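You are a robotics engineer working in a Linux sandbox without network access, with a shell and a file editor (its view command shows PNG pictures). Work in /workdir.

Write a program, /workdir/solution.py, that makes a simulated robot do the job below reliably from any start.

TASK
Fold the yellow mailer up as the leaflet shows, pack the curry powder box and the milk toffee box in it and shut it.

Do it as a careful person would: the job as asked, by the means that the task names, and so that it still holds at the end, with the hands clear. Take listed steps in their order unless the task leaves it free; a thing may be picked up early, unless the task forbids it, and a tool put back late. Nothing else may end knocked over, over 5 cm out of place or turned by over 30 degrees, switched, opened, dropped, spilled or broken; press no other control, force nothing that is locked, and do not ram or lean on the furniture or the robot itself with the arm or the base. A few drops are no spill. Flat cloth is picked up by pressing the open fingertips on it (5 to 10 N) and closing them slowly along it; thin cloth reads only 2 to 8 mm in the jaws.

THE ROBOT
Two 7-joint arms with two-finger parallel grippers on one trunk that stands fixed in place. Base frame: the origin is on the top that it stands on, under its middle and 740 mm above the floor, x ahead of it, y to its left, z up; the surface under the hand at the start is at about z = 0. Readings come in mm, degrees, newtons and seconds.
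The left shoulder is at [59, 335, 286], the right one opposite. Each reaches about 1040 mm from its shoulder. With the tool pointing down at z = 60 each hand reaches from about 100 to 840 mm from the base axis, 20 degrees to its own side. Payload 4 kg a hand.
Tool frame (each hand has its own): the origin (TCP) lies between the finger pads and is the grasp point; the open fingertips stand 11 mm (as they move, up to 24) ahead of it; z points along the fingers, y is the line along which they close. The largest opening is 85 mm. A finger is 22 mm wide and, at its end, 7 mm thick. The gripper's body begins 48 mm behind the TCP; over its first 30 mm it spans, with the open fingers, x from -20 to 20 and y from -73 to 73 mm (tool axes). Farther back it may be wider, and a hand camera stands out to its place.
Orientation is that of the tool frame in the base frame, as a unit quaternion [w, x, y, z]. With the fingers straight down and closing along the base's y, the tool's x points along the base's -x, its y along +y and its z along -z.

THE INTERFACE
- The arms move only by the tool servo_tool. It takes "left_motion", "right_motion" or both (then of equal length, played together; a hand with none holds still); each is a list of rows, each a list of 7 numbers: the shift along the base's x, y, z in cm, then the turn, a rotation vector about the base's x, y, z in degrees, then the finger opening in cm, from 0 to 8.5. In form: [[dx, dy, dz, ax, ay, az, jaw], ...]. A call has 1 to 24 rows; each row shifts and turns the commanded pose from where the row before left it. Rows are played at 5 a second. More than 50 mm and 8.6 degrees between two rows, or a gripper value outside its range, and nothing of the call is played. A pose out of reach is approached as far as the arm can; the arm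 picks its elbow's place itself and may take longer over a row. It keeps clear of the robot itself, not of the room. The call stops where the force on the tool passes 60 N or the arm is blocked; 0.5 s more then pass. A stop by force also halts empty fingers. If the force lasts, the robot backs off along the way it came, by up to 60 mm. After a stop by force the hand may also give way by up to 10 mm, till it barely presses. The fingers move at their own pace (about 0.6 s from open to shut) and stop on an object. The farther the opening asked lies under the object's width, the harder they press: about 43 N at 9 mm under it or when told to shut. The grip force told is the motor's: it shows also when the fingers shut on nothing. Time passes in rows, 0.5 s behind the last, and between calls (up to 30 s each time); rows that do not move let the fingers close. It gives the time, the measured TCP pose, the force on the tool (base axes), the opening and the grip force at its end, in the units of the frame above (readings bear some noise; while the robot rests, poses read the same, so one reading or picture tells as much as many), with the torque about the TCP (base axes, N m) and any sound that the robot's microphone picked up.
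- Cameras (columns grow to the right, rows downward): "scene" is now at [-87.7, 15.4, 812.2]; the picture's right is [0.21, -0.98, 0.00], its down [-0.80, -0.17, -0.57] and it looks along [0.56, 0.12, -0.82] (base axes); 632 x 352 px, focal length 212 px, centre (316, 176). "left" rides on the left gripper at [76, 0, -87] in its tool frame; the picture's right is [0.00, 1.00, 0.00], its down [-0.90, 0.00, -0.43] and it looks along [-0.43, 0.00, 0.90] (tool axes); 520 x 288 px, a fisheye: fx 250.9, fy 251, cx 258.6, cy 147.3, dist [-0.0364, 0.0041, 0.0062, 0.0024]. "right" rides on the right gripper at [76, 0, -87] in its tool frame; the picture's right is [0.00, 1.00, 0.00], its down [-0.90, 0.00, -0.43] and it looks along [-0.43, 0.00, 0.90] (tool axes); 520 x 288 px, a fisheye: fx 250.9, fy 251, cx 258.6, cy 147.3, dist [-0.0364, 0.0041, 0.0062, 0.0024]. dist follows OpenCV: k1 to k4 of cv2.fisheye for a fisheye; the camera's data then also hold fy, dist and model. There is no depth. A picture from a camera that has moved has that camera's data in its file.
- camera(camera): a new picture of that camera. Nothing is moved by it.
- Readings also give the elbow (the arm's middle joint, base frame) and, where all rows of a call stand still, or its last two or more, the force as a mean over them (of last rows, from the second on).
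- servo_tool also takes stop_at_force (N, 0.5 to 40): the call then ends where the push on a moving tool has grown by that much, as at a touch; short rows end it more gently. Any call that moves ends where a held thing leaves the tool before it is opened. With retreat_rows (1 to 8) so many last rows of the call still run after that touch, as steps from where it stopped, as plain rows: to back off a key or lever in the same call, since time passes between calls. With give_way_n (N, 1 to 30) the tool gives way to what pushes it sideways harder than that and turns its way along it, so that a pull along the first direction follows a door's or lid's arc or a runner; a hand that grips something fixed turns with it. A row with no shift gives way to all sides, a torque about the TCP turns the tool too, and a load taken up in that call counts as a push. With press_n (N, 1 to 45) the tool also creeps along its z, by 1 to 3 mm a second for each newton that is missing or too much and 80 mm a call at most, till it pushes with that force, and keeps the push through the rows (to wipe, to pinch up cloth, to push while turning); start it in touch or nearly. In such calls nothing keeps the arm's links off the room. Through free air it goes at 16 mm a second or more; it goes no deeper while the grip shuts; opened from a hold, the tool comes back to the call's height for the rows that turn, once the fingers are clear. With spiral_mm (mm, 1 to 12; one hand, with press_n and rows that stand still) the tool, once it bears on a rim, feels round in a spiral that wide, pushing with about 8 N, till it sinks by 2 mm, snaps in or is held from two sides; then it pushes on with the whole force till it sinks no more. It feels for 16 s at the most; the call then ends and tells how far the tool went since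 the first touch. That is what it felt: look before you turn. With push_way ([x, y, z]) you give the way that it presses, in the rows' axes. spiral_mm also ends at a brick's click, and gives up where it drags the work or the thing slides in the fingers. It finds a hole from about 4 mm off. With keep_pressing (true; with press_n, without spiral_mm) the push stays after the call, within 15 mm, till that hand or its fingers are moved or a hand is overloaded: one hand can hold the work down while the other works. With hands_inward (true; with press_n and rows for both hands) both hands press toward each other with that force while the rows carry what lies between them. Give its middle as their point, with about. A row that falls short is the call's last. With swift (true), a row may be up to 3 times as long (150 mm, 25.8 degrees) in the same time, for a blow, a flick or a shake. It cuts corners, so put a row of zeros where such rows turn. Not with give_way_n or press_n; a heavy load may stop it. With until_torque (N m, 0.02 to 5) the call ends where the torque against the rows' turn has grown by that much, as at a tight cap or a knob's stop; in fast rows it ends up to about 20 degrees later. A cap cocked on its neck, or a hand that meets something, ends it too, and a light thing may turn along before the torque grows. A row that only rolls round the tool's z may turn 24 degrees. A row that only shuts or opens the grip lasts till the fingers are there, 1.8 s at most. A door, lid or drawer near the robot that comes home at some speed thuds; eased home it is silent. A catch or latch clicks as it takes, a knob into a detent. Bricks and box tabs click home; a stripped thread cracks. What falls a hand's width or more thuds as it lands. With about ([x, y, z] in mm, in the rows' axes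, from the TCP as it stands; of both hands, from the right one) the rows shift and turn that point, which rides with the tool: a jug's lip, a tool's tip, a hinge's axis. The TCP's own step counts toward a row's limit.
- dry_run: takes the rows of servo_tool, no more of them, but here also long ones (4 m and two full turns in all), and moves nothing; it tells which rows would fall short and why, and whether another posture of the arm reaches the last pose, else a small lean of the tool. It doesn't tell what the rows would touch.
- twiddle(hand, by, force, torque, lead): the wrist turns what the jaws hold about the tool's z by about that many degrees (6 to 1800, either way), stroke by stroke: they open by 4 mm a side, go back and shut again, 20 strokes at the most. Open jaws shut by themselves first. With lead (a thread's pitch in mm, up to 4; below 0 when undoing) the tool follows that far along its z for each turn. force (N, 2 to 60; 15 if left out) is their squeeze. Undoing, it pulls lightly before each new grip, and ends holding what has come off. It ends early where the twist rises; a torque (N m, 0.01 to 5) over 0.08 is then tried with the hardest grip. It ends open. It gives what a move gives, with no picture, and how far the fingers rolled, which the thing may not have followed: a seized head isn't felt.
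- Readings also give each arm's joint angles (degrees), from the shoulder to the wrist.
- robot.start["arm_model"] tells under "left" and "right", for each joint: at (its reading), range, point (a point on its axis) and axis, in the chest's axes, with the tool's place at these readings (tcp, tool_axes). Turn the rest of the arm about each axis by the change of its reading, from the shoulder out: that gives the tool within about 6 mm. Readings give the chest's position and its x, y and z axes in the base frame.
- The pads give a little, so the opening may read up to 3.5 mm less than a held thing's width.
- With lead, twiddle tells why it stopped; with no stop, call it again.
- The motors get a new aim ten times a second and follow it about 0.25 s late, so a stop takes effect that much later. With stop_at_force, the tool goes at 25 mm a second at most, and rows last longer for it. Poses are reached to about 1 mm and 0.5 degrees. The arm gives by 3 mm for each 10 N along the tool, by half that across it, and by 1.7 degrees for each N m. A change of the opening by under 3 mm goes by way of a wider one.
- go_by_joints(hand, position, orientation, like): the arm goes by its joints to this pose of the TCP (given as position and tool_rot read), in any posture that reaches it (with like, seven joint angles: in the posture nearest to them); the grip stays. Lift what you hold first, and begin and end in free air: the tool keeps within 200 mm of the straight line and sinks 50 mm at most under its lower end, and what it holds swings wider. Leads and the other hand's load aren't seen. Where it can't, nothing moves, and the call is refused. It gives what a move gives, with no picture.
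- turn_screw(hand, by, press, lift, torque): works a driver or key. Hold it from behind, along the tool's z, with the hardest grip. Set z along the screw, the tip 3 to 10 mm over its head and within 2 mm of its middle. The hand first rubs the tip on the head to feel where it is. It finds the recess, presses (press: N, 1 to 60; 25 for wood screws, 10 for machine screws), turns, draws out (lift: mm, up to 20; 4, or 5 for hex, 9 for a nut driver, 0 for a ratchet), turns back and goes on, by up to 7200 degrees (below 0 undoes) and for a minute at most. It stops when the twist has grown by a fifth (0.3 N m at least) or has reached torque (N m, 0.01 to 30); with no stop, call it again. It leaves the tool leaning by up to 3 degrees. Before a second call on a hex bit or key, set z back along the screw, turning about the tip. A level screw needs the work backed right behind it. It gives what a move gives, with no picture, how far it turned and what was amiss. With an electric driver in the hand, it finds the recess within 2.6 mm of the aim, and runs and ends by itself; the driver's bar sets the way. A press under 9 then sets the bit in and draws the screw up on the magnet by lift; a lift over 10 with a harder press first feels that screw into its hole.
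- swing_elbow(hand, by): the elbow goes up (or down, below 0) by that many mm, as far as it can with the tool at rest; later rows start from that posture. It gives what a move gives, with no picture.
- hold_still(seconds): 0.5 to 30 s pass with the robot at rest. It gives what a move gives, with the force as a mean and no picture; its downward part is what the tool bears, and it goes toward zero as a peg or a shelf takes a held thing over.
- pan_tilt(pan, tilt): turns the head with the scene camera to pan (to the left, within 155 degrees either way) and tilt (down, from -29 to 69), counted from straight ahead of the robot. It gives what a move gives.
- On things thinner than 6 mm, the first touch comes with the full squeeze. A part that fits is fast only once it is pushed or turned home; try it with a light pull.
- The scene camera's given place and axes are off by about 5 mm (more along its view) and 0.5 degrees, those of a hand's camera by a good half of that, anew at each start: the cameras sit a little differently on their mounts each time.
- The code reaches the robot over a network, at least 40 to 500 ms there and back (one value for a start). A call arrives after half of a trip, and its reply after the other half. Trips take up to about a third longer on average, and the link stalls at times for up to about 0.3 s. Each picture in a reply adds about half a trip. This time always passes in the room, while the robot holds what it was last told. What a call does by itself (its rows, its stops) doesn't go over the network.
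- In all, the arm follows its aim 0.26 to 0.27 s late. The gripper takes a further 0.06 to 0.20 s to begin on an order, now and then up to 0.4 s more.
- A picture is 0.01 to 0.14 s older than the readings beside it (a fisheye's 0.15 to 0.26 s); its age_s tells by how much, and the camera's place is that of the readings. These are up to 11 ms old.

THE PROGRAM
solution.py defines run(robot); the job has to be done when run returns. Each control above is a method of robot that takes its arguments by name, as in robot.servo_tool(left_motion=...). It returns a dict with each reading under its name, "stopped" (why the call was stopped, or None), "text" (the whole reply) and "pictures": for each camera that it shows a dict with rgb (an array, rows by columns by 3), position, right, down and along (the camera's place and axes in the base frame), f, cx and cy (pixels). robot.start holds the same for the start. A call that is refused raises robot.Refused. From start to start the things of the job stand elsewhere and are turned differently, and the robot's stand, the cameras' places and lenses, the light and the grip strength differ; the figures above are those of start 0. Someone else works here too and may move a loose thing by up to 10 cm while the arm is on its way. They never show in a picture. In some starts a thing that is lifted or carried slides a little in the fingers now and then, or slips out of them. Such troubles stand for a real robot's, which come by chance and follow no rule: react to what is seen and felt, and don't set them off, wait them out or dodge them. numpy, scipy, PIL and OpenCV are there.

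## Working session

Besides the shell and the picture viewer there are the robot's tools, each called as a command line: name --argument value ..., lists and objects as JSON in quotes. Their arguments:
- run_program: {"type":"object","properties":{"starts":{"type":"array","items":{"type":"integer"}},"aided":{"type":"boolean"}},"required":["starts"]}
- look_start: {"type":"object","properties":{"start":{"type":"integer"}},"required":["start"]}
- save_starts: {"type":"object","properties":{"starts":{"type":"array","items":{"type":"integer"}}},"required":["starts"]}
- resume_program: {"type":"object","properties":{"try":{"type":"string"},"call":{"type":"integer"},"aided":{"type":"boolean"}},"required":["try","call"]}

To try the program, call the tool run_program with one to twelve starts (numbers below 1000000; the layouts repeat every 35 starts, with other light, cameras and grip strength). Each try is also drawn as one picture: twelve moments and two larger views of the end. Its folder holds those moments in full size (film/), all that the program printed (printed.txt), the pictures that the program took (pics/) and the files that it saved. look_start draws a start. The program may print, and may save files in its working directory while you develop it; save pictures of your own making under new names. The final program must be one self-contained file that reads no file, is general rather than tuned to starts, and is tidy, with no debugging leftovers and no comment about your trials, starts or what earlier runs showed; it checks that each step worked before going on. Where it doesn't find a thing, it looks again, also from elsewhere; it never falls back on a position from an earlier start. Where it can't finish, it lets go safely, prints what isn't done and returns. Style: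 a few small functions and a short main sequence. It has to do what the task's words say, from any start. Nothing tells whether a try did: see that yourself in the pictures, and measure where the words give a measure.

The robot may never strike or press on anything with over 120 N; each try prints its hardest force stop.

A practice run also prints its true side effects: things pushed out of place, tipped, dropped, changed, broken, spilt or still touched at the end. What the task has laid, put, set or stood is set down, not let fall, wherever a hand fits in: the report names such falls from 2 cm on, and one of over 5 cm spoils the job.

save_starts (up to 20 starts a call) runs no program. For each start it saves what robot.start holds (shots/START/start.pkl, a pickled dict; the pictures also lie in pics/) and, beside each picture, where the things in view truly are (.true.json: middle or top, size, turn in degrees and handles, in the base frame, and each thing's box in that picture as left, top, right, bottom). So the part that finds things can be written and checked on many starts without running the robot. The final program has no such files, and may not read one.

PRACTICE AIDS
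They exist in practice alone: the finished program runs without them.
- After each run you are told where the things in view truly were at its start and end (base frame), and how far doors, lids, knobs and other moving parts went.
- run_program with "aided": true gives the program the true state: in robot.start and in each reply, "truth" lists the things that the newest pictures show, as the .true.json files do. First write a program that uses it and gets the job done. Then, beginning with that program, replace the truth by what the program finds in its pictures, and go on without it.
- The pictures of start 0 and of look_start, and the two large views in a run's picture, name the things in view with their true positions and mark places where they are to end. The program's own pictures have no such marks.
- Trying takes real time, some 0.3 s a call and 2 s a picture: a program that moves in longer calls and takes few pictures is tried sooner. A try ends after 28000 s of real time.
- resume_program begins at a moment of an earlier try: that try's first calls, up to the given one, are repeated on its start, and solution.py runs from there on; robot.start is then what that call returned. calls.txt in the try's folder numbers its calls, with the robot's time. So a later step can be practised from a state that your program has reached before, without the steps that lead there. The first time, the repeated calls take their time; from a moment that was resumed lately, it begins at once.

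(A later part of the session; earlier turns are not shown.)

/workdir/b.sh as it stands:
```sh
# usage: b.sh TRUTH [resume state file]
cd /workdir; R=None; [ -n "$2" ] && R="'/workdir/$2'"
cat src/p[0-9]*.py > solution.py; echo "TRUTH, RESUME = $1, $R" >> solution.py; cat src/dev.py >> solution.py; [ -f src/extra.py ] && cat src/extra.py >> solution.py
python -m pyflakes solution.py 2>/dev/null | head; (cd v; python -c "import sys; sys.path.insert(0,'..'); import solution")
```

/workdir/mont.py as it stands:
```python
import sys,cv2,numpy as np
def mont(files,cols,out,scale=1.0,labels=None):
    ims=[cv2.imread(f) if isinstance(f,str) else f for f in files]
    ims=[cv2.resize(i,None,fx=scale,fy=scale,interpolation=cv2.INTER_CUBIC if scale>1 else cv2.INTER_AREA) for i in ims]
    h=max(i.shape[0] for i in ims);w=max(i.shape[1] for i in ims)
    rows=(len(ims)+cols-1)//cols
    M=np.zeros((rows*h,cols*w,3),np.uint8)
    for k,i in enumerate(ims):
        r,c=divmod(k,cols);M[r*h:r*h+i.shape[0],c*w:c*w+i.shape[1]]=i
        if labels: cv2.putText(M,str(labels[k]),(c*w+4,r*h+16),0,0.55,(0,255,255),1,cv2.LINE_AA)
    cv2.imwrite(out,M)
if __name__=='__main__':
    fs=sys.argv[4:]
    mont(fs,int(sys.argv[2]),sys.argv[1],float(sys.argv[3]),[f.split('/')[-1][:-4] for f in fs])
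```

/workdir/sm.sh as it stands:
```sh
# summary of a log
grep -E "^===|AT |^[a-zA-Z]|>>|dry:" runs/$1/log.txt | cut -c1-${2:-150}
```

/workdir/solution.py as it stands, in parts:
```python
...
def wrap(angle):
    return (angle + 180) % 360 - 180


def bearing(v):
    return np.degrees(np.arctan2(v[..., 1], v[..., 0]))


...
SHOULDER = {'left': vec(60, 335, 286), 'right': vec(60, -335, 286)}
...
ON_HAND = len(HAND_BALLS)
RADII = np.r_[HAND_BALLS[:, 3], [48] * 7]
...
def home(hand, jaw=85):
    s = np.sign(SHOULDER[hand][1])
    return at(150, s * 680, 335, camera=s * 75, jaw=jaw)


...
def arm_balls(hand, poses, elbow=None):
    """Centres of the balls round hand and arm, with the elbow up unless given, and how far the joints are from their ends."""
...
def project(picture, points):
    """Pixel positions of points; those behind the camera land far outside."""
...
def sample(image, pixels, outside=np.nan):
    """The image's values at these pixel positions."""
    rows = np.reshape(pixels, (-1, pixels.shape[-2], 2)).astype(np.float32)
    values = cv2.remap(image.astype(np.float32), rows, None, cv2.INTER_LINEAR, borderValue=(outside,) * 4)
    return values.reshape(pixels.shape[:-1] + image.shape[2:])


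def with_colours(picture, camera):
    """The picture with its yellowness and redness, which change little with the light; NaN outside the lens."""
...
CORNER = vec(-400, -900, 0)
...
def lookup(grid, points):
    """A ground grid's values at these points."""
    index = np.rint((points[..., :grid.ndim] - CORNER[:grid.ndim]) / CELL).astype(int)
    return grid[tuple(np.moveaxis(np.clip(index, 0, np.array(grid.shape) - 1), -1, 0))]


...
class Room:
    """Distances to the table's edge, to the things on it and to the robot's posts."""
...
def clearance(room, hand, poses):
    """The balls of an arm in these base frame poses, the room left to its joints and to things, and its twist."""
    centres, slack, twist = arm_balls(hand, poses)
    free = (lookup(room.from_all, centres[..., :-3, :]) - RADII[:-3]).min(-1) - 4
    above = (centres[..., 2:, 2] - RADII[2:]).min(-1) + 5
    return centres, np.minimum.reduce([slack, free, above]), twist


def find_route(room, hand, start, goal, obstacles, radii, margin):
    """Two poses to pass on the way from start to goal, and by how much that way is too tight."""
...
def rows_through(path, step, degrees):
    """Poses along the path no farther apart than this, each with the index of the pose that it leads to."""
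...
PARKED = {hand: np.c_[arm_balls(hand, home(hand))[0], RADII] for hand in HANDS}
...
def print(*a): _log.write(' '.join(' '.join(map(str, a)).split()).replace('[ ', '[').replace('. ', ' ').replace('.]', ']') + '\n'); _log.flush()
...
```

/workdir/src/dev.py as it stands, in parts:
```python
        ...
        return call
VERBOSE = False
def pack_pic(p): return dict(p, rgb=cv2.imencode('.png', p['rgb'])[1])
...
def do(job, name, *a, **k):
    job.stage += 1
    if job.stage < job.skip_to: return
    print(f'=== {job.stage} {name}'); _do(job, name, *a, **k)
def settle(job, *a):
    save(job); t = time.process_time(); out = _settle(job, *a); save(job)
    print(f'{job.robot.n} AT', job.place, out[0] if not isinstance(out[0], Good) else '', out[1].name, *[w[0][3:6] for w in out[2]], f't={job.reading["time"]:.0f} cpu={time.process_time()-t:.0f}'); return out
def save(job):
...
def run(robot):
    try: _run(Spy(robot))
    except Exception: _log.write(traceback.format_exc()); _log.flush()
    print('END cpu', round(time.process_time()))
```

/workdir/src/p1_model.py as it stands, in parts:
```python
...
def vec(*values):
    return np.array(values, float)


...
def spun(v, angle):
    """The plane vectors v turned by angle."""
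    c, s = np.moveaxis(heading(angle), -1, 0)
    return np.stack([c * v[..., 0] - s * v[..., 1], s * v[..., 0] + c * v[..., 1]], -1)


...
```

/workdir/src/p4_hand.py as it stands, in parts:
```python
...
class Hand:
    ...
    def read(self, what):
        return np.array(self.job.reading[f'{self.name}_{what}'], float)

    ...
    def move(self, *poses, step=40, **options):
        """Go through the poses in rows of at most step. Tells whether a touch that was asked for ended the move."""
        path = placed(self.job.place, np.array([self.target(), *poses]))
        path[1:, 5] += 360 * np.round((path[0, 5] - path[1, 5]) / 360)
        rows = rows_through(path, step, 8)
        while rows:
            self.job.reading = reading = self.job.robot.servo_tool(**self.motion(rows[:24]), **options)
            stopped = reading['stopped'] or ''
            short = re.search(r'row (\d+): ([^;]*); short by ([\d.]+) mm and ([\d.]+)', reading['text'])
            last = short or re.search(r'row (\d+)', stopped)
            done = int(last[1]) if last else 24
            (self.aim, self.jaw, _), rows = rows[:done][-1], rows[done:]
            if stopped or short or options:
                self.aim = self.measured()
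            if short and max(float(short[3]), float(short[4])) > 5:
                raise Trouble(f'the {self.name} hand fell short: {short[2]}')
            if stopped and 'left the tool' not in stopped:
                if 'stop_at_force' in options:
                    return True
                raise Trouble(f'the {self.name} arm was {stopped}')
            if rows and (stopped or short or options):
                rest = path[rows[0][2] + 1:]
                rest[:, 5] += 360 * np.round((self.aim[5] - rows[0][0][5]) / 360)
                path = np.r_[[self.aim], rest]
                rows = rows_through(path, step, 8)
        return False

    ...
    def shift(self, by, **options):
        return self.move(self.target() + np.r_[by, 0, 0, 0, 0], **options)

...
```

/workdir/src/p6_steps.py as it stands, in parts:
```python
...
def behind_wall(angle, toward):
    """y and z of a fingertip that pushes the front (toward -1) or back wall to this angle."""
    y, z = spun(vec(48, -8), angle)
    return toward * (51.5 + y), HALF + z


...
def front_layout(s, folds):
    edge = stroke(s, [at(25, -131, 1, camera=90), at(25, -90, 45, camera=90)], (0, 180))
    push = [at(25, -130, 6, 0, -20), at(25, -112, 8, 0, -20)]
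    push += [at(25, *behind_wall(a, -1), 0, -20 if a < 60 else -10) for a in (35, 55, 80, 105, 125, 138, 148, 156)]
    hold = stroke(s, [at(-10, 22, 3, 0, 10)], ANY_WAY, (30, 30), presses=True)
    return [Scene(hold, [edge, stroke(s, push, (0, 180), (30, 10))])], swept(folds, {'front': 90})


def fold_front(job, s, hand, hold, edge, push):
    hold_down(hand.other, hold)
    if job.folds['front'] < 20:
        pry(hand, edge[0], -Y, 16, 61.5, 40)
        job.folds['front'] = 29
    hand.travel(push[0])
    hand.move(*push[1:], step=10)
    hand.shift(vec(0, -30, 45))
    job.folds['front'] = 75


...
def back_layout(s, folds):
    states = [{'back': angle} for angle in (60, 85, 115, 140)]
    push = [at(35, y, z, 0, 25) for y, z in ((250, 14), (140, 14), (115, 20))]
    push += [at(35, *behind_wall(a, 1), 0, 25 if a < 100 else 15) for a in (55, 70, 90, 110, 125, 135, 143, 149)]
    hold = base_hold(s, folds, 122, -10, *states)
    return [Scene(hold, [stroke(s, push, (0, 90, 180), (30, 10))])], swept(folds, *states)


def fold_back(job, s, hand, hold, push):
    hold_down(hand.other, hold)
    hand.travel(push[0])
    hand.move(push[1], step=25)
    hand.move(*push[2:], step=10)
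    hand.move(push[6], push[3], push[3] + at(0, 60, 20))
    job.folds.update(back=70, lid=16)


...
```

```bash
cd /workdir; cat > lg.sh <<'E'
# detail of a log without routine lines: lg.sh run from to
awk -v a=$2 -v b=$3 '{n=$1+0; if(n>0) c=n; if(c>=a && c<=b) print}' runs/$1/log.txt | grep -v -E "^[0-9]+ (let_go|grip|touch|pry|slide|pinch_front|pick_up|set_down) .*\|( m\[.*\])?$| pry " | sed -E 's/ (fe|be|w|o|i|t)[+-]=-?[0-9]+/&/g' | cut -c1-${4:-150}
E
chmod +x lg.sh; head -45 runs/068_start12/log.txt | cut -c1-140; ./sm.sh 068_start12 | tail
```

```text
=== 6 locking a side
453 AT [308 299 72] 1 left [-5 -2 0] [25 -6 270] [0 -20 270] t=868 cpu=2
455 travel L[314 269 334][0 -0 3] | m[-1 -0 1 0]
458 travel R[-119 -48 264][-9 -14 -95] | be-=81 fe+=80
462 LOOK [308 298 73] F=72 B=54 L=14 fe+=80 be+=82 w+=-10 o+=36 i+=21 fe-=68 be-=81
467 touch R[-88 11 61] f[-1 0 2] j79.9 |
468 brace_ears R[-88 11 61] f[0 -0 3] j79.9 |
469 brace_ears R[-91 -1 53] f[0 -1 5] j27.2 | be-=79 fe-=65 B=81 L=6
470 grip R[-90 -2 45] f[-0 -2 9] j28.1 | B=91 L=-11 be+=86
472 travel L[33 -39 201][10 -15 0] | be-=82 w-=-2 L=-16
474 LOOK [308 298 73] F=72 B=93 L=-16 fe+=80 be+=88 w+=-10 o+=36 i+=21 fe-=65 be-=82
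475 grip R[-91 -2 30] f[-1 -1 3] j56.8 | fe-=46 be-=85 F=64 L=-3 m[-5 12 -4 0]
476 let_go R[-92 -1 35] f[-1 0 2] j56.1 | fe-=50 m[-5 14 -6 0]
477 let_go R[-91 -1 84] f[-0 -1 0] j54.4 | fe-=61 be-=82 B=64
479 travel R[-848 -115 309][-1 0 -126] | be+=82
490 LOOK [293 296 67] F=62 B=64 fe+=80 be+=82 w+=-10 o+=35 i+=20 fe-=61 be-=82
493 touch R[-93 1 62] f[0 -1 1] j78.6 |
494 brace_ears R[-93 1 62] f[-0 -0 2] j78.6 |
495 brace_ears R[-91 -1 52] f[-2 -1 6] j26.9 | fe-=64 F=85 B=86
496 grip R[-89 -2 46] f[-0 -2 11] j28.1 | be-=86 B=93 F=72 L=-15 be+=88
500 LOOK [293 296 67] F=72 B=92 L=-16 fe+=80 be+=82 w+=-10 o+=35 i+=20 fe-=64 be-=87
501 grip R[-91 -2 29] f[-1 -1 4] j57.1 | fe-=45 F=64 L=-3 m[-4 11 -3 0]
502 let_go R[-91 -1 35] f[-1 -1 3] j56.4 | fe-=50 be-=89 B=90 m[-5 13 -4 0]
503 let_go R[-91 -0 84] f[0 -1 -1] j54.3 | fe-=61 be-=82 B=64
505 travel R[-891 -228 317][-1 -0 -132] | be+=82
516 LOOK [279 296 62] F=63 B=64 fe+=80 be+=82 w+=-10 o+=35 i+=20 fe-=61 be-=82
519 touch R[-91 0 62] f[0 -1 1] j79.5 |
520 brace_ears R[-90 0 62] f[-1 -0 5] j79.5 |
521 brace_ears R[-91 -1 52] f[-1 -0 4] j29.0 | B=87 F=72
522 grip R[-89 -1 45] f[-1 -2 8] j30.3 | B=93 L=-14 be+=88
524 travel L[33 -41 201][10 -15 -0] | be-=84
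526 LOOK [278 297 62] F=72 B=93 L=-15 fe+=80 be+=88 w+=-10 o+=35 i+=20 fe-=62 be-=84
527 grip R[-92 -2 30] f[0 0 4] j59.1 | fe-=44 be-=87 F=63 L=-3 m[-5 11 -3 0]
528 let_go R[-91 -2 35] f[-0 -1 3] j58.0 | fe-=50 B=91 m[-6 13 -5 0]
529 let_go R[-92 -1 83] f[-0 -1 -0] j56.5 | fe-=62 be-=82 B=67
locking a side: the walls did not come upright
531 travel L[278 293 334][0 0 13] | be+=82
533 travel R[-853 -318 316][-1 -0 -126] | L=-1
539 LOOK [264 298 56] F=62 B=66 fe+=80 be+=82 w+=-10 o+=35 i+=20 fe-=62 be-=82
542 pinch_front L[-0 -53 34] f[-2 0 9] j2.8 | F=90 B=65 o+=28
543 slide L[143 -31 34] f[-2 -0 10] j3.5 | m[98 -4 59 0]
544 grip L[143 -30 37] f[0 -1 0] j50.0 | F=72 B=62
545 slide L[1 -53 85] f[-0 -1 -1] j50.0 | m[-0 2 -1 0]
550 LOOK [322 377 115] F=72 B=62 fe+=80 be+=82 w+=-10 o+=28 i+=20 fe-=62 be-=82
550 AT [322 377 115] 1 left [0 -1 180] [25 -6 270] [0 -20 270] t=1067 cpu=3
550 AT [322 377 115] 1 left [0 -1 180] [25 -6 270] [0 -20 270] t=1067 cpu=3
locking a side: the walls did not come upright
651 AT [360 350 117] 1 left [0 -1 180] [25 -6 270] [0 -20 270] t=1267 cpu=2
locking a side: the walls did not come upright
749 AT [375 338 121] 1 left [0 -1 180] [25 -6 270] [0 -20 270] t=1462 cpu=2
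locking a side: the walls did not come upright
847 AT [374 343 123] 1 left [-5 -1 180] [25 -6 270] [0 -20 270] t=1666 cpu=2
locking a side: the walls did not come upright
Not finished: locking a side did not work
END cpu 31
```

```bash
cd /workdir && grep -E -H "(F|B|front|back)[ =:]+1(4[3-9]|5[0-9]|6[0-9])" runs/0[0-6]*/printed.txt runs/0[0-6]*/log.txt 2>/dev/null | cut -c1-170 | head -24; sed -n 17,24p steps.py | cut -c1-220
```

```text
runs/008_start1/log.txt: 128.2 push           R [-40.8 -19.2  50.4] f[ 0.6 -0.8 13.7] j0.0 | F=146 rfe=-26 lfe=-26 | m[-1.4  6.2  2. ] yaw93.0 tilt0
runs/008_start1/log.txt: 142.3 push           R [-41.  -10.5  41.8] f[-0.5  0.8 20.1] j0.0 | F=161 lfe=-77 rfe=-77 | m[-2.4  6.3  2. ] yaw93.0 tilt0
runs/031_start12/log.txt: 55  128.5 front      L[ 33.1 -20.9  56.2] f[ 2.1 -8.  11.2] j0.0 g29 | F=144 rfe=-19 lfe=-19 | m[ 0.3 -1.   2. ] yaw162
runs/034_start12/log.txt: 42   77.7 front      L[ 32.  -23.   55.5] f[ 1.4 -9.2  9.1] j0.1 g29 | F=143 rfe=-17 lfe=-17 | m[-0.1 -1.   2. ] yaw-172
runs/042_start12/log.txt:4 cr L[21 16 31] f[2 7 12] | B=143 rbe=-11 lbe=-11
runs/042_start12/log.txt:5 cr L[21 14 29] f[1 8 17] | B=145 rbe=-18 Lid=15 F=72 lbe=-17
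runs/042_start12/log.txt:6 cr L[21 13 27] f[3 7 25] | B=148 rbe=-24 Lid=12 F=69 lbe=-24
runs/042_start12/log.txt:7 cr L[21 12 25] f[4 7 32] | B=150 rbe=-30 Lid=10 F=64 lbe=-30
runs/042_start12/log.txt:8 HARD L[21 12 24] f[0 2 14] j6.0 | B=152 rbe=-43 Lid=12 F=54 lbe=-43 | m[-1. -3.5 2. ] yaw-107
runs/047_start12/log.txt:44 front L[24 -16 33] f[1 -9 9] | F=144 rfe=-18 lfe=-18
runs/048_start12/log.txt:44 front L[24 -16 33] f[1 -9 9] | F=144 rfe=-18 lfe=-18
runs/063_start12/log.txt:45 front L[24 -16 33] f[3 -8 11] | F=144 rfe=-20 lfe=-20
def front(b,w):
    x=0
    H=Stroke([0,22,3],v0=(0,10),tag='hold')
    P=prier((x,-113),-Y,cams=(90,270)); P.edge[0]=P.tips[:,0]=25
    S=Stroke([A(25,-130,6),A(25,-112,8)]+arc(25,-51.5,-1,[(35,50),(55,48),(80,48),(105,48),(125,48),(138,48),(148,48),(156,48)]),v0=[(0,-20)]*4+[(0,-10)]*6,cams=(0,180),stiff=(1,3),tag='front')
    H.tips[0,0]=-10
    begin(b,w,H,[P,S]); pry(b,w,P,N=16,r=61.5,hmax=40); b.frame()
    sweep(b,w,S,each=2); b.by(w,[0,-30,45]); b.log('rel',w)
```

```bash
cd /workdir && python - <<'E'
p='src/dev.py'; s=open(p).read()
s=s.replace("    if job.stage < job.skip_to: return\n","    if job.stage < job.skip_to: return\n    if job.stage > STOP: raise SystemExit\n")
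s=s.replace("def settle(job, *a):\n","def settle(job, *a):\n    if len(a[-1]) >= FAILS: raise SystemExit\n")
s=s.replace("VERBOSE = False","VERBOSE, STOP, FAILS = False, 99, 2")
s=s.replace("    except Exception: _log","    except SystemExit: pass\n    except Exception: _log")
open(p,'w').write(s)
p='src/p6_steps.py'; s=open(p).read()
s=s.replace("y, z = spun(vec(48, -8), angle)","y, z = spun(vec(48, -8), angle) if angle < 150 else spun(vec(52, -5), angle)")
s=s.replace("(35, 55, 80, 105, 125, 138, 148, 156)","(35, 55, 80, 105, 125, 138, 148, 156, 162, 168, 174)")
s=s.replace("(55, 70, 90, 110, 125, 135, 143, 149)","(55, 70, 90, 110, 125, 135, 143, 149, 156, 162, 168, 174)")
s=s.replace("    hand.move(*push[1:], step=10)\n    hand.shift(vec(0, -30, 45))","    hand.move(*push[1:-4], step=10)\n    for p in push[-4:]: hand.move(p)\n    hand.shift(vec(0, -30, 55))")
s=s.replace("    hand.move(*push[2:], step=10)\n","    hand.move(*push[2:-4], step=10)\n    for p in push[-4:]: hand.move(p)\n")
open(p,'w').write(s)
E
echo "STOP = 4" > src/extra.py; ./b.sh True
```

```text
(no output)
```

run_program --starts '[12]' --aided true

```text
start 12: the program ran to its end; ended at 798 s after 404 calls; force stops 0; side effects: stove shield was pushed out of place; parcel toffee is still touched; picture: runs/069_start12/film.png
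truly, at the start (base frame, mm): yellow mailer middle [466.0, 427.0, 2.0], turned -174.0 degrees; curry powder box middle [843.0, 416.0, 9.0], turned 21.0 degrees; yellow mailer inside top [466.0, 423.0, 3.0], turned -174.0 degrees; milk toffee box middle [213.0, 219.0, 9.0], turned -95.0 degrees; leaflet middle [530.0, 46.0, 133.0], turned 180.0 degrees; yellow mailer front wall middle [457.0, 509.0, 2.0], turned to 0.0 degrees (shut 90.0, open 0.0); yellow mailer right front ear middle [350.0, 496.0, 2.0], turned to -0.0 degrees (shut 90.0, open 0.0); yellow mailer right outer wall middle [348.0, 414.0, 2.0], turned to -0.0 degrees (shut 90.0, open 0.0); yellow mailer right wall top middle [314.0, 411.0, 2.0], turned to -0.0 degrees (shut 90.0, open 0.0); yellow mailer back wall middle [475.0, 346.0, 2.0], turned to -0.0 degrees (shut 90.0, open 0.0); yellow mailer right back ear middle [368.0, 336.0, 2.0], turned to 0.0 degrees (shut 90.0, open 0.0); yellow mailer right inner wall middle [281.0, 407.0, 2.0], turned to -0.0 degrees (shut 90.0, open 0.0); yellow mailer left front ear middle [564.0, 519.0, 2.0], turned to -0.0 degrees (shut 90.0, open 0.0); yellow mailer left outer wall middle [584.0, 440.0, 2.0], turned to -0.0 degrees (shut 90.0, open 0.0); yellow mailer left back ear middle [581.0, 359.0, 2.0], turned to 0.0 degrees (shut 90.0, open 0.0); yellow mailer left wall top middle [618.0, 444.0, 2.0], turned to -0.0 degrees (shut 90.0, open 0.0)
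truly, at the end (base frame, mm): yellow mailer middle [265.0, 231.0, 2.0], turned 23.0 degrees; curry powder box middle [843.0, 416.0, 9.0], turned 21.0 degrees; yellow mailer inside top [264.0, 235.0, 3.0], turned 23.0 degrees; milk toffee box middle [151.0, -677.0, 345.0], turned 105.0 degrees; yellow mailer tuck flap middle [218.0, 340.0, 176.0], turned to 0.8 degrees (shut 90.0, open 0.0); yellow mailer lid middle [227.0, 319.0, 102.0], turned to 12.1 degrees (shut 90.0, open 0.0); yellow mailer front wall middle [287.0, 180.0, 31.0], turned to 81.7 degrees (shut 90.0, open 0.0); yellow mailer right front ear middle [359.0, 235.0, 34.0], turned to 83.5 degrees (shut 90.0, open 0.0); yellow mailer right lid wing middle [317.0, 361.0, 102.0], turned to -8.7 degrees (shut 90.0, open 0.0); yellow mailer left lid wing middle [136.0, 280.0, 103.0], turned to 0.6 degrees (shut 90.0, open 0.0); yellow mailer left front ear middle [197.0, 165.0, 34.0], turned to 79.9 degrees (shut 90.0, open 0.0); yellow mailer right back ear middle [327.0, 308.0, 38.0], turned to 84.9 degrees (shut 90.0, open 0.0); yellow mailer back wall middle [239.0, 292.0, 28.0], turned to 60.7 degrees (shut 90.0, open 0.0); yellow mailer left back ear middle [167.0, 239.0, 38.0], turned to 84.9 degrees (shut 90.0, open 0.0); yellow mailer right outer wall middle [374.0, 278.0, 2.0], turned to 0.1 degrees (shut 90.0, open 0.0); yellow mailer left outer wall middle [156.0, 184.0, 2.0], turned to 0.6 degrees (shut 90.0, open 0.0)
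truly, parts that move: yellow mailer front wall turns from 90 (shut) to 0 (open) degrees: 0 at the start, 0 to 160.8 on the way, 81.7 at the end; yellow mailer right front ear turns from 90 (shut) to 0 (open) degrees: -0 at the start, -76.2 to 163.5 on the way, 83.5 at the end; yellow mailer right outer wall turns from 90 (shut) to 0 (open) degrees: -0 at the start, -0.1 to 0.9 on the way, 0.1 at the end; yellow mailer right wall top turns from 90 (shut) to 0 (open) degrees: -0 at the start, -0 to 1.2 on the way, 0.5 at the end; yellow mailer back wall turns from 90 (shut) to 0 (open) degrees: -0 at the start, -0 to 148.6 on the way, 60.7 at the end; yellow mailer right back ear turns from 90 (shut) to 0 (open) degrees: 0 at the start, -25.5 to 166.1 on the way, 84.9 at the end; yellow mailer right inner wall turns from 90 (shut) to 0 (open) degrees: -0 at the start, -0.1 to -0 on the way, -0.1 at the end; yellow mailer left front ear turns from 90 (shut) to 0 (open) degrees: -0 at the start, -76.2 to 158 on the way, 79.9 at the end
```

```bash
cd /workdir; grep -E "fold_|LOOK|AT|>>|^[a-z]" runs/069_start12/log.txt | cut -c1-130
```

```text
14 AT [466 427 -174] -1 left [20 30 0] [0 0 90] [-20 -20 180] t=16 cpu=12
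26 LOOK [469 433 -174]
50 fold_front L[-26 -20 37] f[2 -8 4] | F=138 fe-=-5 fe+=-5
51 fold_front L[-26 -17 33] f[3 -13 9] | F=144 fe-=-18 fe+=-18
52 fold_front L[-26 -14 29] f[4 -14 13] | F=149 fe-=-33 fe+=-33
53 fold_front L[-26 -11 23] f[2 -13 7] | F=157 fe-=-64 fe+=-64
54 fold_front L[-26 -9 21] f[4 -12 14] | F=161 fe-=-76 fe+=-76
55 fold_front L[-25 -30 67] f[0 0 -0] | F=90 fe-=-36 fe+=-36
70 LOOK [468 430 -174] F=86 fe+=-36 fe-=-36
105 LOOK [367 388 -69] F=86 fe+=-36 fe-=-36
105 AT [367 388 -69] 1 left [10 -10 225] [0 0 90] [0 25 180] t=196 cpu=8
121 LOOK [369 392 -69] F=86 fe+=-36 fe-=-36
176 LOOK [368 391 -69] F=86 B=34 L=15 fe+=-36 fe-=-36
186 LOOK [368 371 -114] F=86 B=34 L=15 fe+=-36 fe-=-36
186 AT [368 371 -114] 1 left [30 0 225] [0 25 180] t=339 cpu=14
200 LOOK [371 374 -114] F=86 B=34 L=15 fe+=-36 fe-=-36
204 fold_back L[36 139 15] f[-0 1 0] | L=19 B=50
205 fold_back L[34 17 36] f[0 3 2] | B=136 w+=-7 L=15 m[-1 -5 1 0]
206 fold_back L[33 12 33] f[-1 10 7] | B=140 be+=-7 be-=-6 m[-3 -7 2 0]
207 fold_back L[33 10 31] f[-0 7 16] | B=143 be+=-12 L=12 be-=-12
208 fold_back L[34 9 29] f[-0 8 23] | B=146 be+=-18 L=9 F=82 be-=-18
209 fold_back L[34 7 27] f[1 6 32] | B=149 be+=-26 L=5 F=79 be-=-26
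210 fold_back L[35 147 56] f[0 0 0] | be+=-9 B=109 L=15 be-=-9
225 LOOK [357 387 -117] F=79 B=83 L=16 fe+=-36 be+=-9 w+=-9 fe-=-36 be-=-9
225 AT [357 387 -117] ('back ear', -1) left [20 0 -45] [-30 0 -145] t=418 cpu=6
239 LOOK [367 401 -115] F=79 B=77 L=16 fe+=-36 be+=-9 w+=-9 fe-=-36 be-=-9
243 fold_ear L[-58 47 27] f[-0 -1 1] | be-=166 B=62
244 fold_ear L[-58 32 27] f[-1 -0 -0] | be-=147
245 fold_ear L[-67 32 82] f[0 -1 -1] | be-=87
257 LOOK [367 400 -115] F=79 B=62 L=14 fe+=-36 be+=-9 w+=-9 fe-=-36 be-=85
257 AT [367 400 -115] ('front ear', -1) left [20 20 -90] [0 -25 -90] t=491 cpu=0
270 LOOK [369 404 -115] F=80 B=61 L=14 fe+=-36 be+=-9 w+=-9 fe-=-36 be-=85
275 fold_ear L[-58 -35 27] f[-2 2 -0] | fe-=158 m[11 3 2 0]
276 fold_ear L[-58 -17 28] f[0 -1 0] | fe-=131
277 fold_ear L[-69 -16 82] f[1 0 0] | fe-=81
290 LOOK [366 392 -113] F=79 B=63 L=14 fe+=-35 be+=-7 w+=-9 fe-=80 be-=85
302 LOOK [367 394 -83] F=87 B=65 L=14 fe+=-35 be+=-7 w+=-9 fe-=80 be-=85
302 AT [367 394 -83] ('front ear', 1) right [-10 10 180] [5 -25 270] t=586 cpu=5
315 LOOK [368 394 -83] F=87 B=65 L=14 fe+=-35 be+=-7 w+=-9 fe-=80 be-=85
320 fold_ear R[60 -37 26] f[0 1 1] | fe+=164 F=74
321 fold_ear R[60 -18 26] f[1 0 -0] | fe+=138
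322 fold_ear R[71 -18 83] f[-0 0 -1] | fe+=85
338 LOOK [368 394 -83] F=73 B=65 L=14 fe+=84 be+=-7 w+=-9 fe-=80 be-=85
folding the ears: the milk toffee box did not go down
358 LOOK [368 394 -83] F=73 B=65 L=14 fe+=84 be+=-7 w+=-9 fe-=80 be-=85
368 LOOK [268 234 22] F=87 B=68 L=14 fe+=84 be+=-7 w+=-9 fe-=80 be-=85
368 AT [268 234 22] ('back ear', 1) left [-20 0 180] [30 0 325] t=715 cpu=6
384 LOOK [268 234 22] F=91 B=68 L=14 fe+=84 be+=-7 w+=-9 fe-=80 be-=85
388 fold_ear L[56 48 25] f[1 -2 1] | be+=166 B=59 F=82 L=12 m[-4 -0 1 0]
389 fold_ear L[56 32 24] f[1 -0 0] | be+=144
390 fold_ear L[66 31 78] f[0 -0 0] | be+=85
404 LOOK [265 231 23] F=82 B=61 L=12 fe+=84 be+=85 w+=-9 fe-=80 be-=85
```

```bash
cd /workdir; awk '{n=$1+0; if(n>0) c=n; if((c>=210 && c<=239)||(c>=258&&c<=281)||(c>=338&&c<=352)) print}' runs/069_start12/log.txt | cut -c1-120; cat > v/t2.py <<'E'
import sys; sys.path.insert(0,'..')
import pickle, numpy as np, cv2
from solution import *
S=pickle.load(open(sys.argv[1]+'/survey.pkl','rb')); import glob; st=pickle.load(open(sorted(glob.glob(sys.argv[1]+'/state*'))[0],'rb'))
table,h=st['room']; p=S['pics'][3]; im=cv2.imdecode(p['rgb'],1)[...,::-1].copy()
G=CORNER+2.5*np.stack([*np.indices((146*4,181*4)),np.zeros((146*4,181*4))],-1)
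o=np.nan_to_num(sample(im,project(with_colours(dict(p,rgb=im),'scene'),G))).astype(np.uint8)
m=cv2.resize(np.where(h>0,np.minimum(255,60+h*.7),0).astype(np.uint8),None,fx=4,fy=4,interpolation=0); t=cv2.resize(table.astype(np.uint8)*90,None,fx=4,fy=4,interpolation=0)
cv2.imwrite('m.png',np.hstack([o[::-1,::-1],np.dstack([t,t*0,m])[::-1,::-1]]))
E
cd v; python t2.py ../runs/069_start12
```

```text
210 fold_back L[35 147 56] f[0 0 0] | be+=-9 B=109 L=15 be-=-9
211 let_go L[36 147 62] f[1 0 -0] |
212 let_go L[35 146 84] f[-1 -0 0] |
213 let_go R[121 -14 7] f[2 -2 19] |
214 let_go R[128 -14 68] f[-0 0 -0] | B=83 m[-6 -18 -3 0]
225 LOOK [357 387 -117] F=79 B=83 L=16 fe+=-36 be+=-9 w+=-9 fe-=-36 be-=-9
=== 4 folding the ears
225 AT [357 387 -117] ('back ear', -1) left [20 0 -45] [-30 0 -145] t=418 cpu=6
231 travel R[33 -2 14][20 -0 -45] | B=77 m[-14 3 2 0]
233 touch R[33 -3 6] f[-1 0 1] |
234 grip R[33 -3 5] f[6 0 15] |
235 grip R[31 -3 5] f[13 1 31] | m[-17 3 2 0]
239 LOOK [367 401 -115] F=79 B=77 L=16 fe+=-36 be+=-9 w+=-9 fe-=-36 be-=-9
264 touch R[36 -1 8] f[0 -0 2] |
265 grip R[34 -1 7] f[6 1 14] |
266 grip R[32 -1 6] f[12 1 29] | m[-4 1 0 0]
270 LOOK [369 404 -115] F=80 B=61 L=14 fe+=-36 be+=-9 w+=-9 fe-=-36 be-=85
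275 fold_ear L[-58 -35 27] f[-2 2 -0] | fe-=158 m[11 3 2 0]
276 fold_ear L[-58 -17 28] f[0 -1 0] | fe-=131
277 fold_ear L[-69 -16 82] f[1 0 0] | fe-=81
278 let_go R[36 0 6] f[5 2 21] |
279 let_go R[40 -1 65] f[0 0 -1] |
338 LOOK [368 394 -83] F=73 B=65 L=14 fe+=84 be+=-7 w+=-9 fe-=80 be-=85
344 pick_up R[237 -290 11] f[0 -1 1] |
345 grip R[237 -290 1] f[0 1 1] j48.0 |
346 pick_up R[236 -290 31] f[0 -0 -0] j48.0 |
349 touch R[429 -221 32] f[-1 -2 3] j48.0 |
folding the ears: the milk toffee box did not go down
350 let_go R[430 -221 37] f[-1 -0 -0] j48.0 |
351 let_go R[430 -221 88] f[1 1 -1] j48.0 |
```

View /workdir/v/m.png

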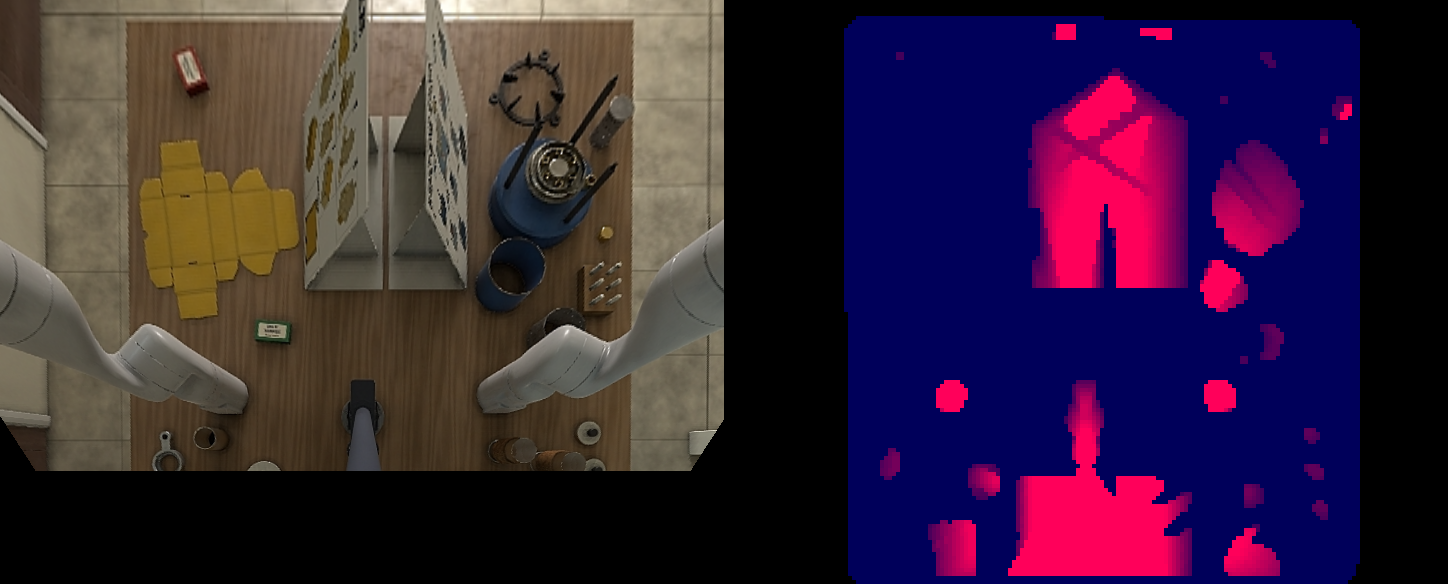

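```bash
cd /workdir && ls runs/069_start12/film; python mont.py v/m.png 2 1 runs/069_start12/film/0[4-9]*.png runs/069_start12/film/1*.png
```

```text
00_0s.png
01_50s.png
02_81s.png
03_133s.png
04_211s.png
05_307s.png
06_413s.png
07_520s.png
08_586s.png
09_692s.png
10_755s.png
11_798s.png
```

View /workdir/v/m.png

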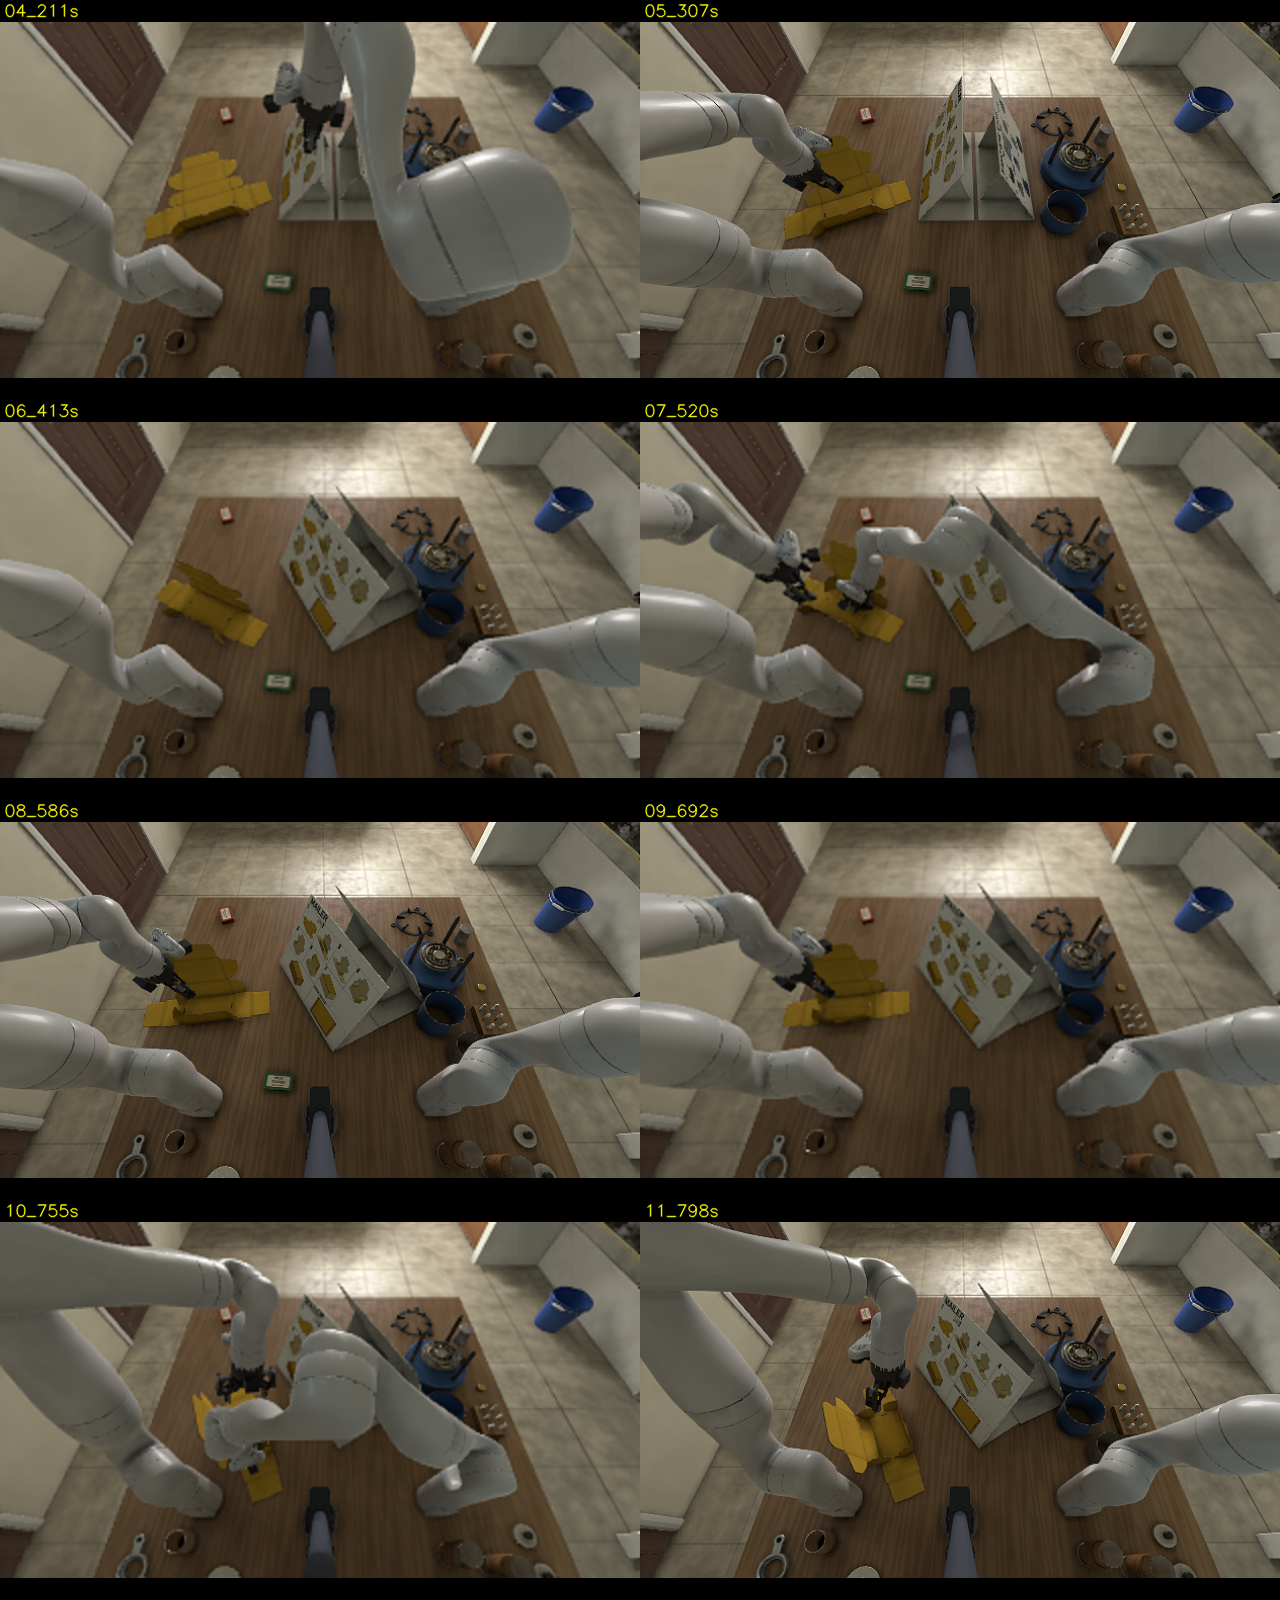

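```bash
cd /workdir && awk '{n=$1+0; if(n>0) c=n; if((c>=177 && c<=204)||(c>=214&&c<=225)) print}' runs/069_start12/log.txt | cut -c1-120; sed -n '186,225p' runs/069_start12/calls.txt | tr '\n' ';' | sed 's/ s / /g; s/servo_tool/S/g'; ls runs/069_start12/pics | grep scene | tr '\n' ' '
```

```text
179 pinch_front L[1 -52 30] f[-0 0 0] j2.7 | F=90
180 slide L[-18 -43 30] f[-0 -0 -1] j2.7 | m[19 -7 -45 0]
181 grip L[-18 -43 33] f[1 -1 -0] j50.2 | F=86
182 slide L[-1 -52 84] f[0 0 0] j50.2 | m[0 0 0 0]
186 LOOK [368 371 -114] F=86 B=34 L=15 fe+=-36 fe-=-36
186 AT [368 371 -114] 1 left [30 0 225] [0 25 180] t=339 cpu=14
194 touch R[123 -12 8] f[-1 0 -0] |
195 grip R[121 -12 7] f[5 -1 15] | m[-3 1 0 0]
196 grip R[120 -12 7] f[11 -0 31] |
200 LOOK [371 374 -114] F=86 B=34 L=15 fe+=-36 fe-=-36
204 fold_back L[36 139 15] f[-0 1 0] | L=19 B=50
214 let_go R[128 -14 68] f[-0 0 -0] | B=83 m[-6 -18 -3 0]
225 LOOK [357 387 -117] F=79 B=83 L=16 fe+=-36 be+=-9 w+=-9 fe-=-36 be-=-9
=== 4 folding the ears
225 AT [357 387 -117] ('back ear', -1) left [20 0 -45] [-30 0 -145] t=418 cpu=6
186 339.2 camera;187 339.7 dry_run;188 345.1 S;189 346.8 swing_elbow;190 347.0 dry_run;191 353.7 S;192 356.8 S;193 359.7 swing_elbow;194 361.3 S;195 363.0 S;196 364.8 S;197 365.0 dry_run;198 370.3 S;199 370.5 camera;200 371.0 camera;201 371.9 dry_run;202 377.6 S;203 379.0 S;204 380.8 S;205 385.1 S;206 386.2 S;207 387.1 S;208 388.1 S;209 389.0 S;210 390.9 S;211 392.6 S;212 393.5 S;213 394.4 S;214 395.7 S;215 396.0 dry_run;216 400.8 S;217 402.6 swing_elbow;218 402.8 dry_run;219 408.6 S;220 410.7 S;221 412.6 swing_elbow;222 412.9 dry_run;223 418.4 S;224 418.6 camera;225 418.9 camera;000_scene.json 000_scene.png 010_scene.json 010_scene.png 012_scene.json 012_scene.png 014_scene.json 014_scene.png 031_scene.json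 031_scene.png 085_scene.json 085_scene.png 127_scene.json 127_scene.png 145_scene.json 145_scene.png 205_scene.json 205_scene.png 216_scene.json 216_scene.png 231_scene.json 231_scene.png 258_scene.json 258_scene.png 273_scene.json 273_scene.png 292_scene.json 292_scene.png 306_scene.json 306_scene.png 327_scene.json 327_scene.png 339_scene.json 339_scene.png 352_scene.json 352_scene.png 376_scene.json 376_scene.png 397_scene.json 397_scene.png 407_scene.json 407_scene.png 424_scene.json 424_scene.png 445_scene.json 445_scene.png 
```

```bash
cd /workdir && cat > v/t3.py <<'E'
import sys; sys.path.insert(0,'..')
import pickle, numpy as np, cv2
from solution import *
import builtins; print=builtins.print
L=pickle.load(open('../runs/069_start12/look200.pkl','rb')); S=pickle.load(open('../runs/069_start12/state186.pkl','rb')); room=Room(*S['room'])
b=L['balls']['right']; print(np.c_[b,lookup(room.from_all,b[:,:3])-b[:,3]][-12:]); print(arm_balls('right',L['poses']['right'])[0][-7:], L['poses'])
cv2.imwrite('m.png',cv2.resize(cv2.imdecode(L['pics']['scene']['rgb'],1)[...,::-1],None,fx=1.5,fy=1.5))
E
cd v; python t3.py
```

```text
[[ 255.  276.  129.   28.  130.]
 [ 271.  185.  156.   40.   77.]
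 [ 261.  162.  199.   42.   73.]
 [ 249.  136.  246.   45.   70.]
 [ 237.  110.  293.   52.   55.]
 [ 224.   73.  361.   48.   92.]
 [ 210.   35.  429.   48.  145.]
 [ 197.   -2.  497.   48.  137.]
 [ 183.  -40.  564.   48.  118.]
 [ 156. -105.  503.   48.  117.]
 [ 128. -173.  439.   48.  120.]
 [  97. -246.  370.   48.   11.]]
[[ 222.   73.  361.]
 [ 207.   35.  428.]
 [ 192.   -2.  495.]
 [ 177.  -40.  562.]
 [ 152. -105.  502.]
 [ 125. -173.  438.]
 [  95. -246.  369.]] {'left': array([332., 387., 205., -14.,   6., -69.,  85.]), 'right': array([309., 266.,   7., -13., -28., 111.,   0.])}
```

View /workdir/v/m.png

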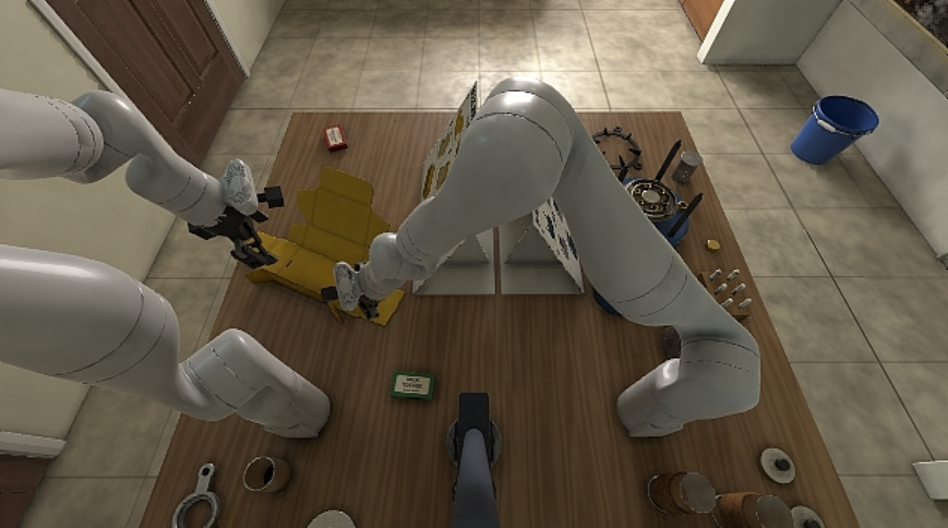

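```bash
cd /workdir && cat > v/t3.py <<'E'
import sys; sys.path.insert(0,'..')
import pickle, numpy as np, cv2
from solution import *
import builtins; print=builtins.print
S=pickle.load(open('../runs/069_start12/state186.pkl','rb')); room=Room(*S['room'])
st=vec(305,260,68,-13,-28,111,0); g=home('right')
c,_,(t0,t1)=arm_balls('right',np.array([st,g])); sw=wrap(np.diff(bearing(c[:,ON_HAND-1]-SHOULDER['right']))[0]); print(t0,t1,sw)
g[5]+=360*np.round((st[5]+sw+t1-t0-g[5])/360); print(g)
v,sh=find_route(room,'right',st,g,PARKED['left'],RADII,20); print(v,sh)
P=np.array([r[0] for r in rows_through(np.array([st,*v,g]),40,8)]); c,s,t=clearance(room,'right',P)
print(np.c_[P,s,t,(lookup(room.from_all,c)-RADII)[:,:-3].argmin(1)][::2])
print(room.heights[70:78,60:108:2].astype(int))
E
cd v; python t3.py
```

```text
43.063487859280855 0.37912601136834173 -143.91440058422165
[ 150. -680.  335.    0.    0.  -75.   85.]
[[ 305.  260.   68.  -13.  -28.  111.    0.]
 [ 150. -680.  335.    0.    0.  -75.   85.]] -13.0
[[ 305.  260.   68.  -13.  -28.  111.    0.   72.   43.   15.]
 [ 294.  193.   87.  -12.  -26.   98.    6.   47.   31.   14.]
 [ 283.  126.  106.  -11.  -24.   84.   12.    5.   20.    4.]
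 [ 272.   59.  125.  -10.  -22.   71.   18.   13.   10.    4.]
 [ 261.   -9.  144.   -9.  -20.   58.   24.   23.    1.   12.]
 [ 250.  -76.  163.   -8.  -18.   45.   30.   27.   -5.   12.]
 [ 239. -143.  182.   -7.  -16.   31.   36.   21.   -9.   12.]
 [ 228. -210.  202.   -6.  -14.   18.   42.   21.   -7.    4.]
 [ 216. -277.  221.   -6.  -12.    5.   49.   27.    2.   12.]
 [ 205. -344.  240.   -5.  -10.   -9.   55.   45.   13.   12.]
 [ 194. -411.  259.   -4.   -8.  -22.   61.   73.   19.    6.]
 [ 183. -479.  278.   -3.   -6.  -35.   67.   73.   20.    6.]
 [ 172. -546.  297.   -2.   -4.  -48.   73.   71.   15.    6.]
 [ 161. -613.  316.   -1.   -2.  -62.   79.   68.    9.    6.]
 [ 150. -680.  335.    0.    0.  -75.   85.   64.    0.   11.]]
[[290   0   0   0   0   0   0   0   0   0   0   0   0   0   0   0   0   0   0   0   0   0   0   0]
 [290   0   0   0   0   0   0   0   0   0   0   0   0   0   0   0   0   0   0   0   0   0   0   0]
 [290   0   0   0   0   0   0   0   0   0   0   0   0   0   0   0   0   0   0   0   0   0   0   0]
 [290   0   0   0   0   0   0   0   0   0   0   0   0   0   0   0   0   0   0   0   0   0   0   0]
 [290   0   0  30  90 140 190 240 290 290 290 290   0  20 190 290 290 290 290 160 100  80   0   0]
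 [290   0   0  40  90 140 190 240 290 290 290 290   0  20 190 290 290 290 290 160 100  80   0   0]
 [290   0   0  40  90 140 190 240 290 290 290 290   0  20 190 290 290 290 290 160  90  80   0   0]
 [120   0   0  30  90 140 190 240 290 290 290 290   0  10 180 290 290 290 290 160  80  60   0   0]]
```

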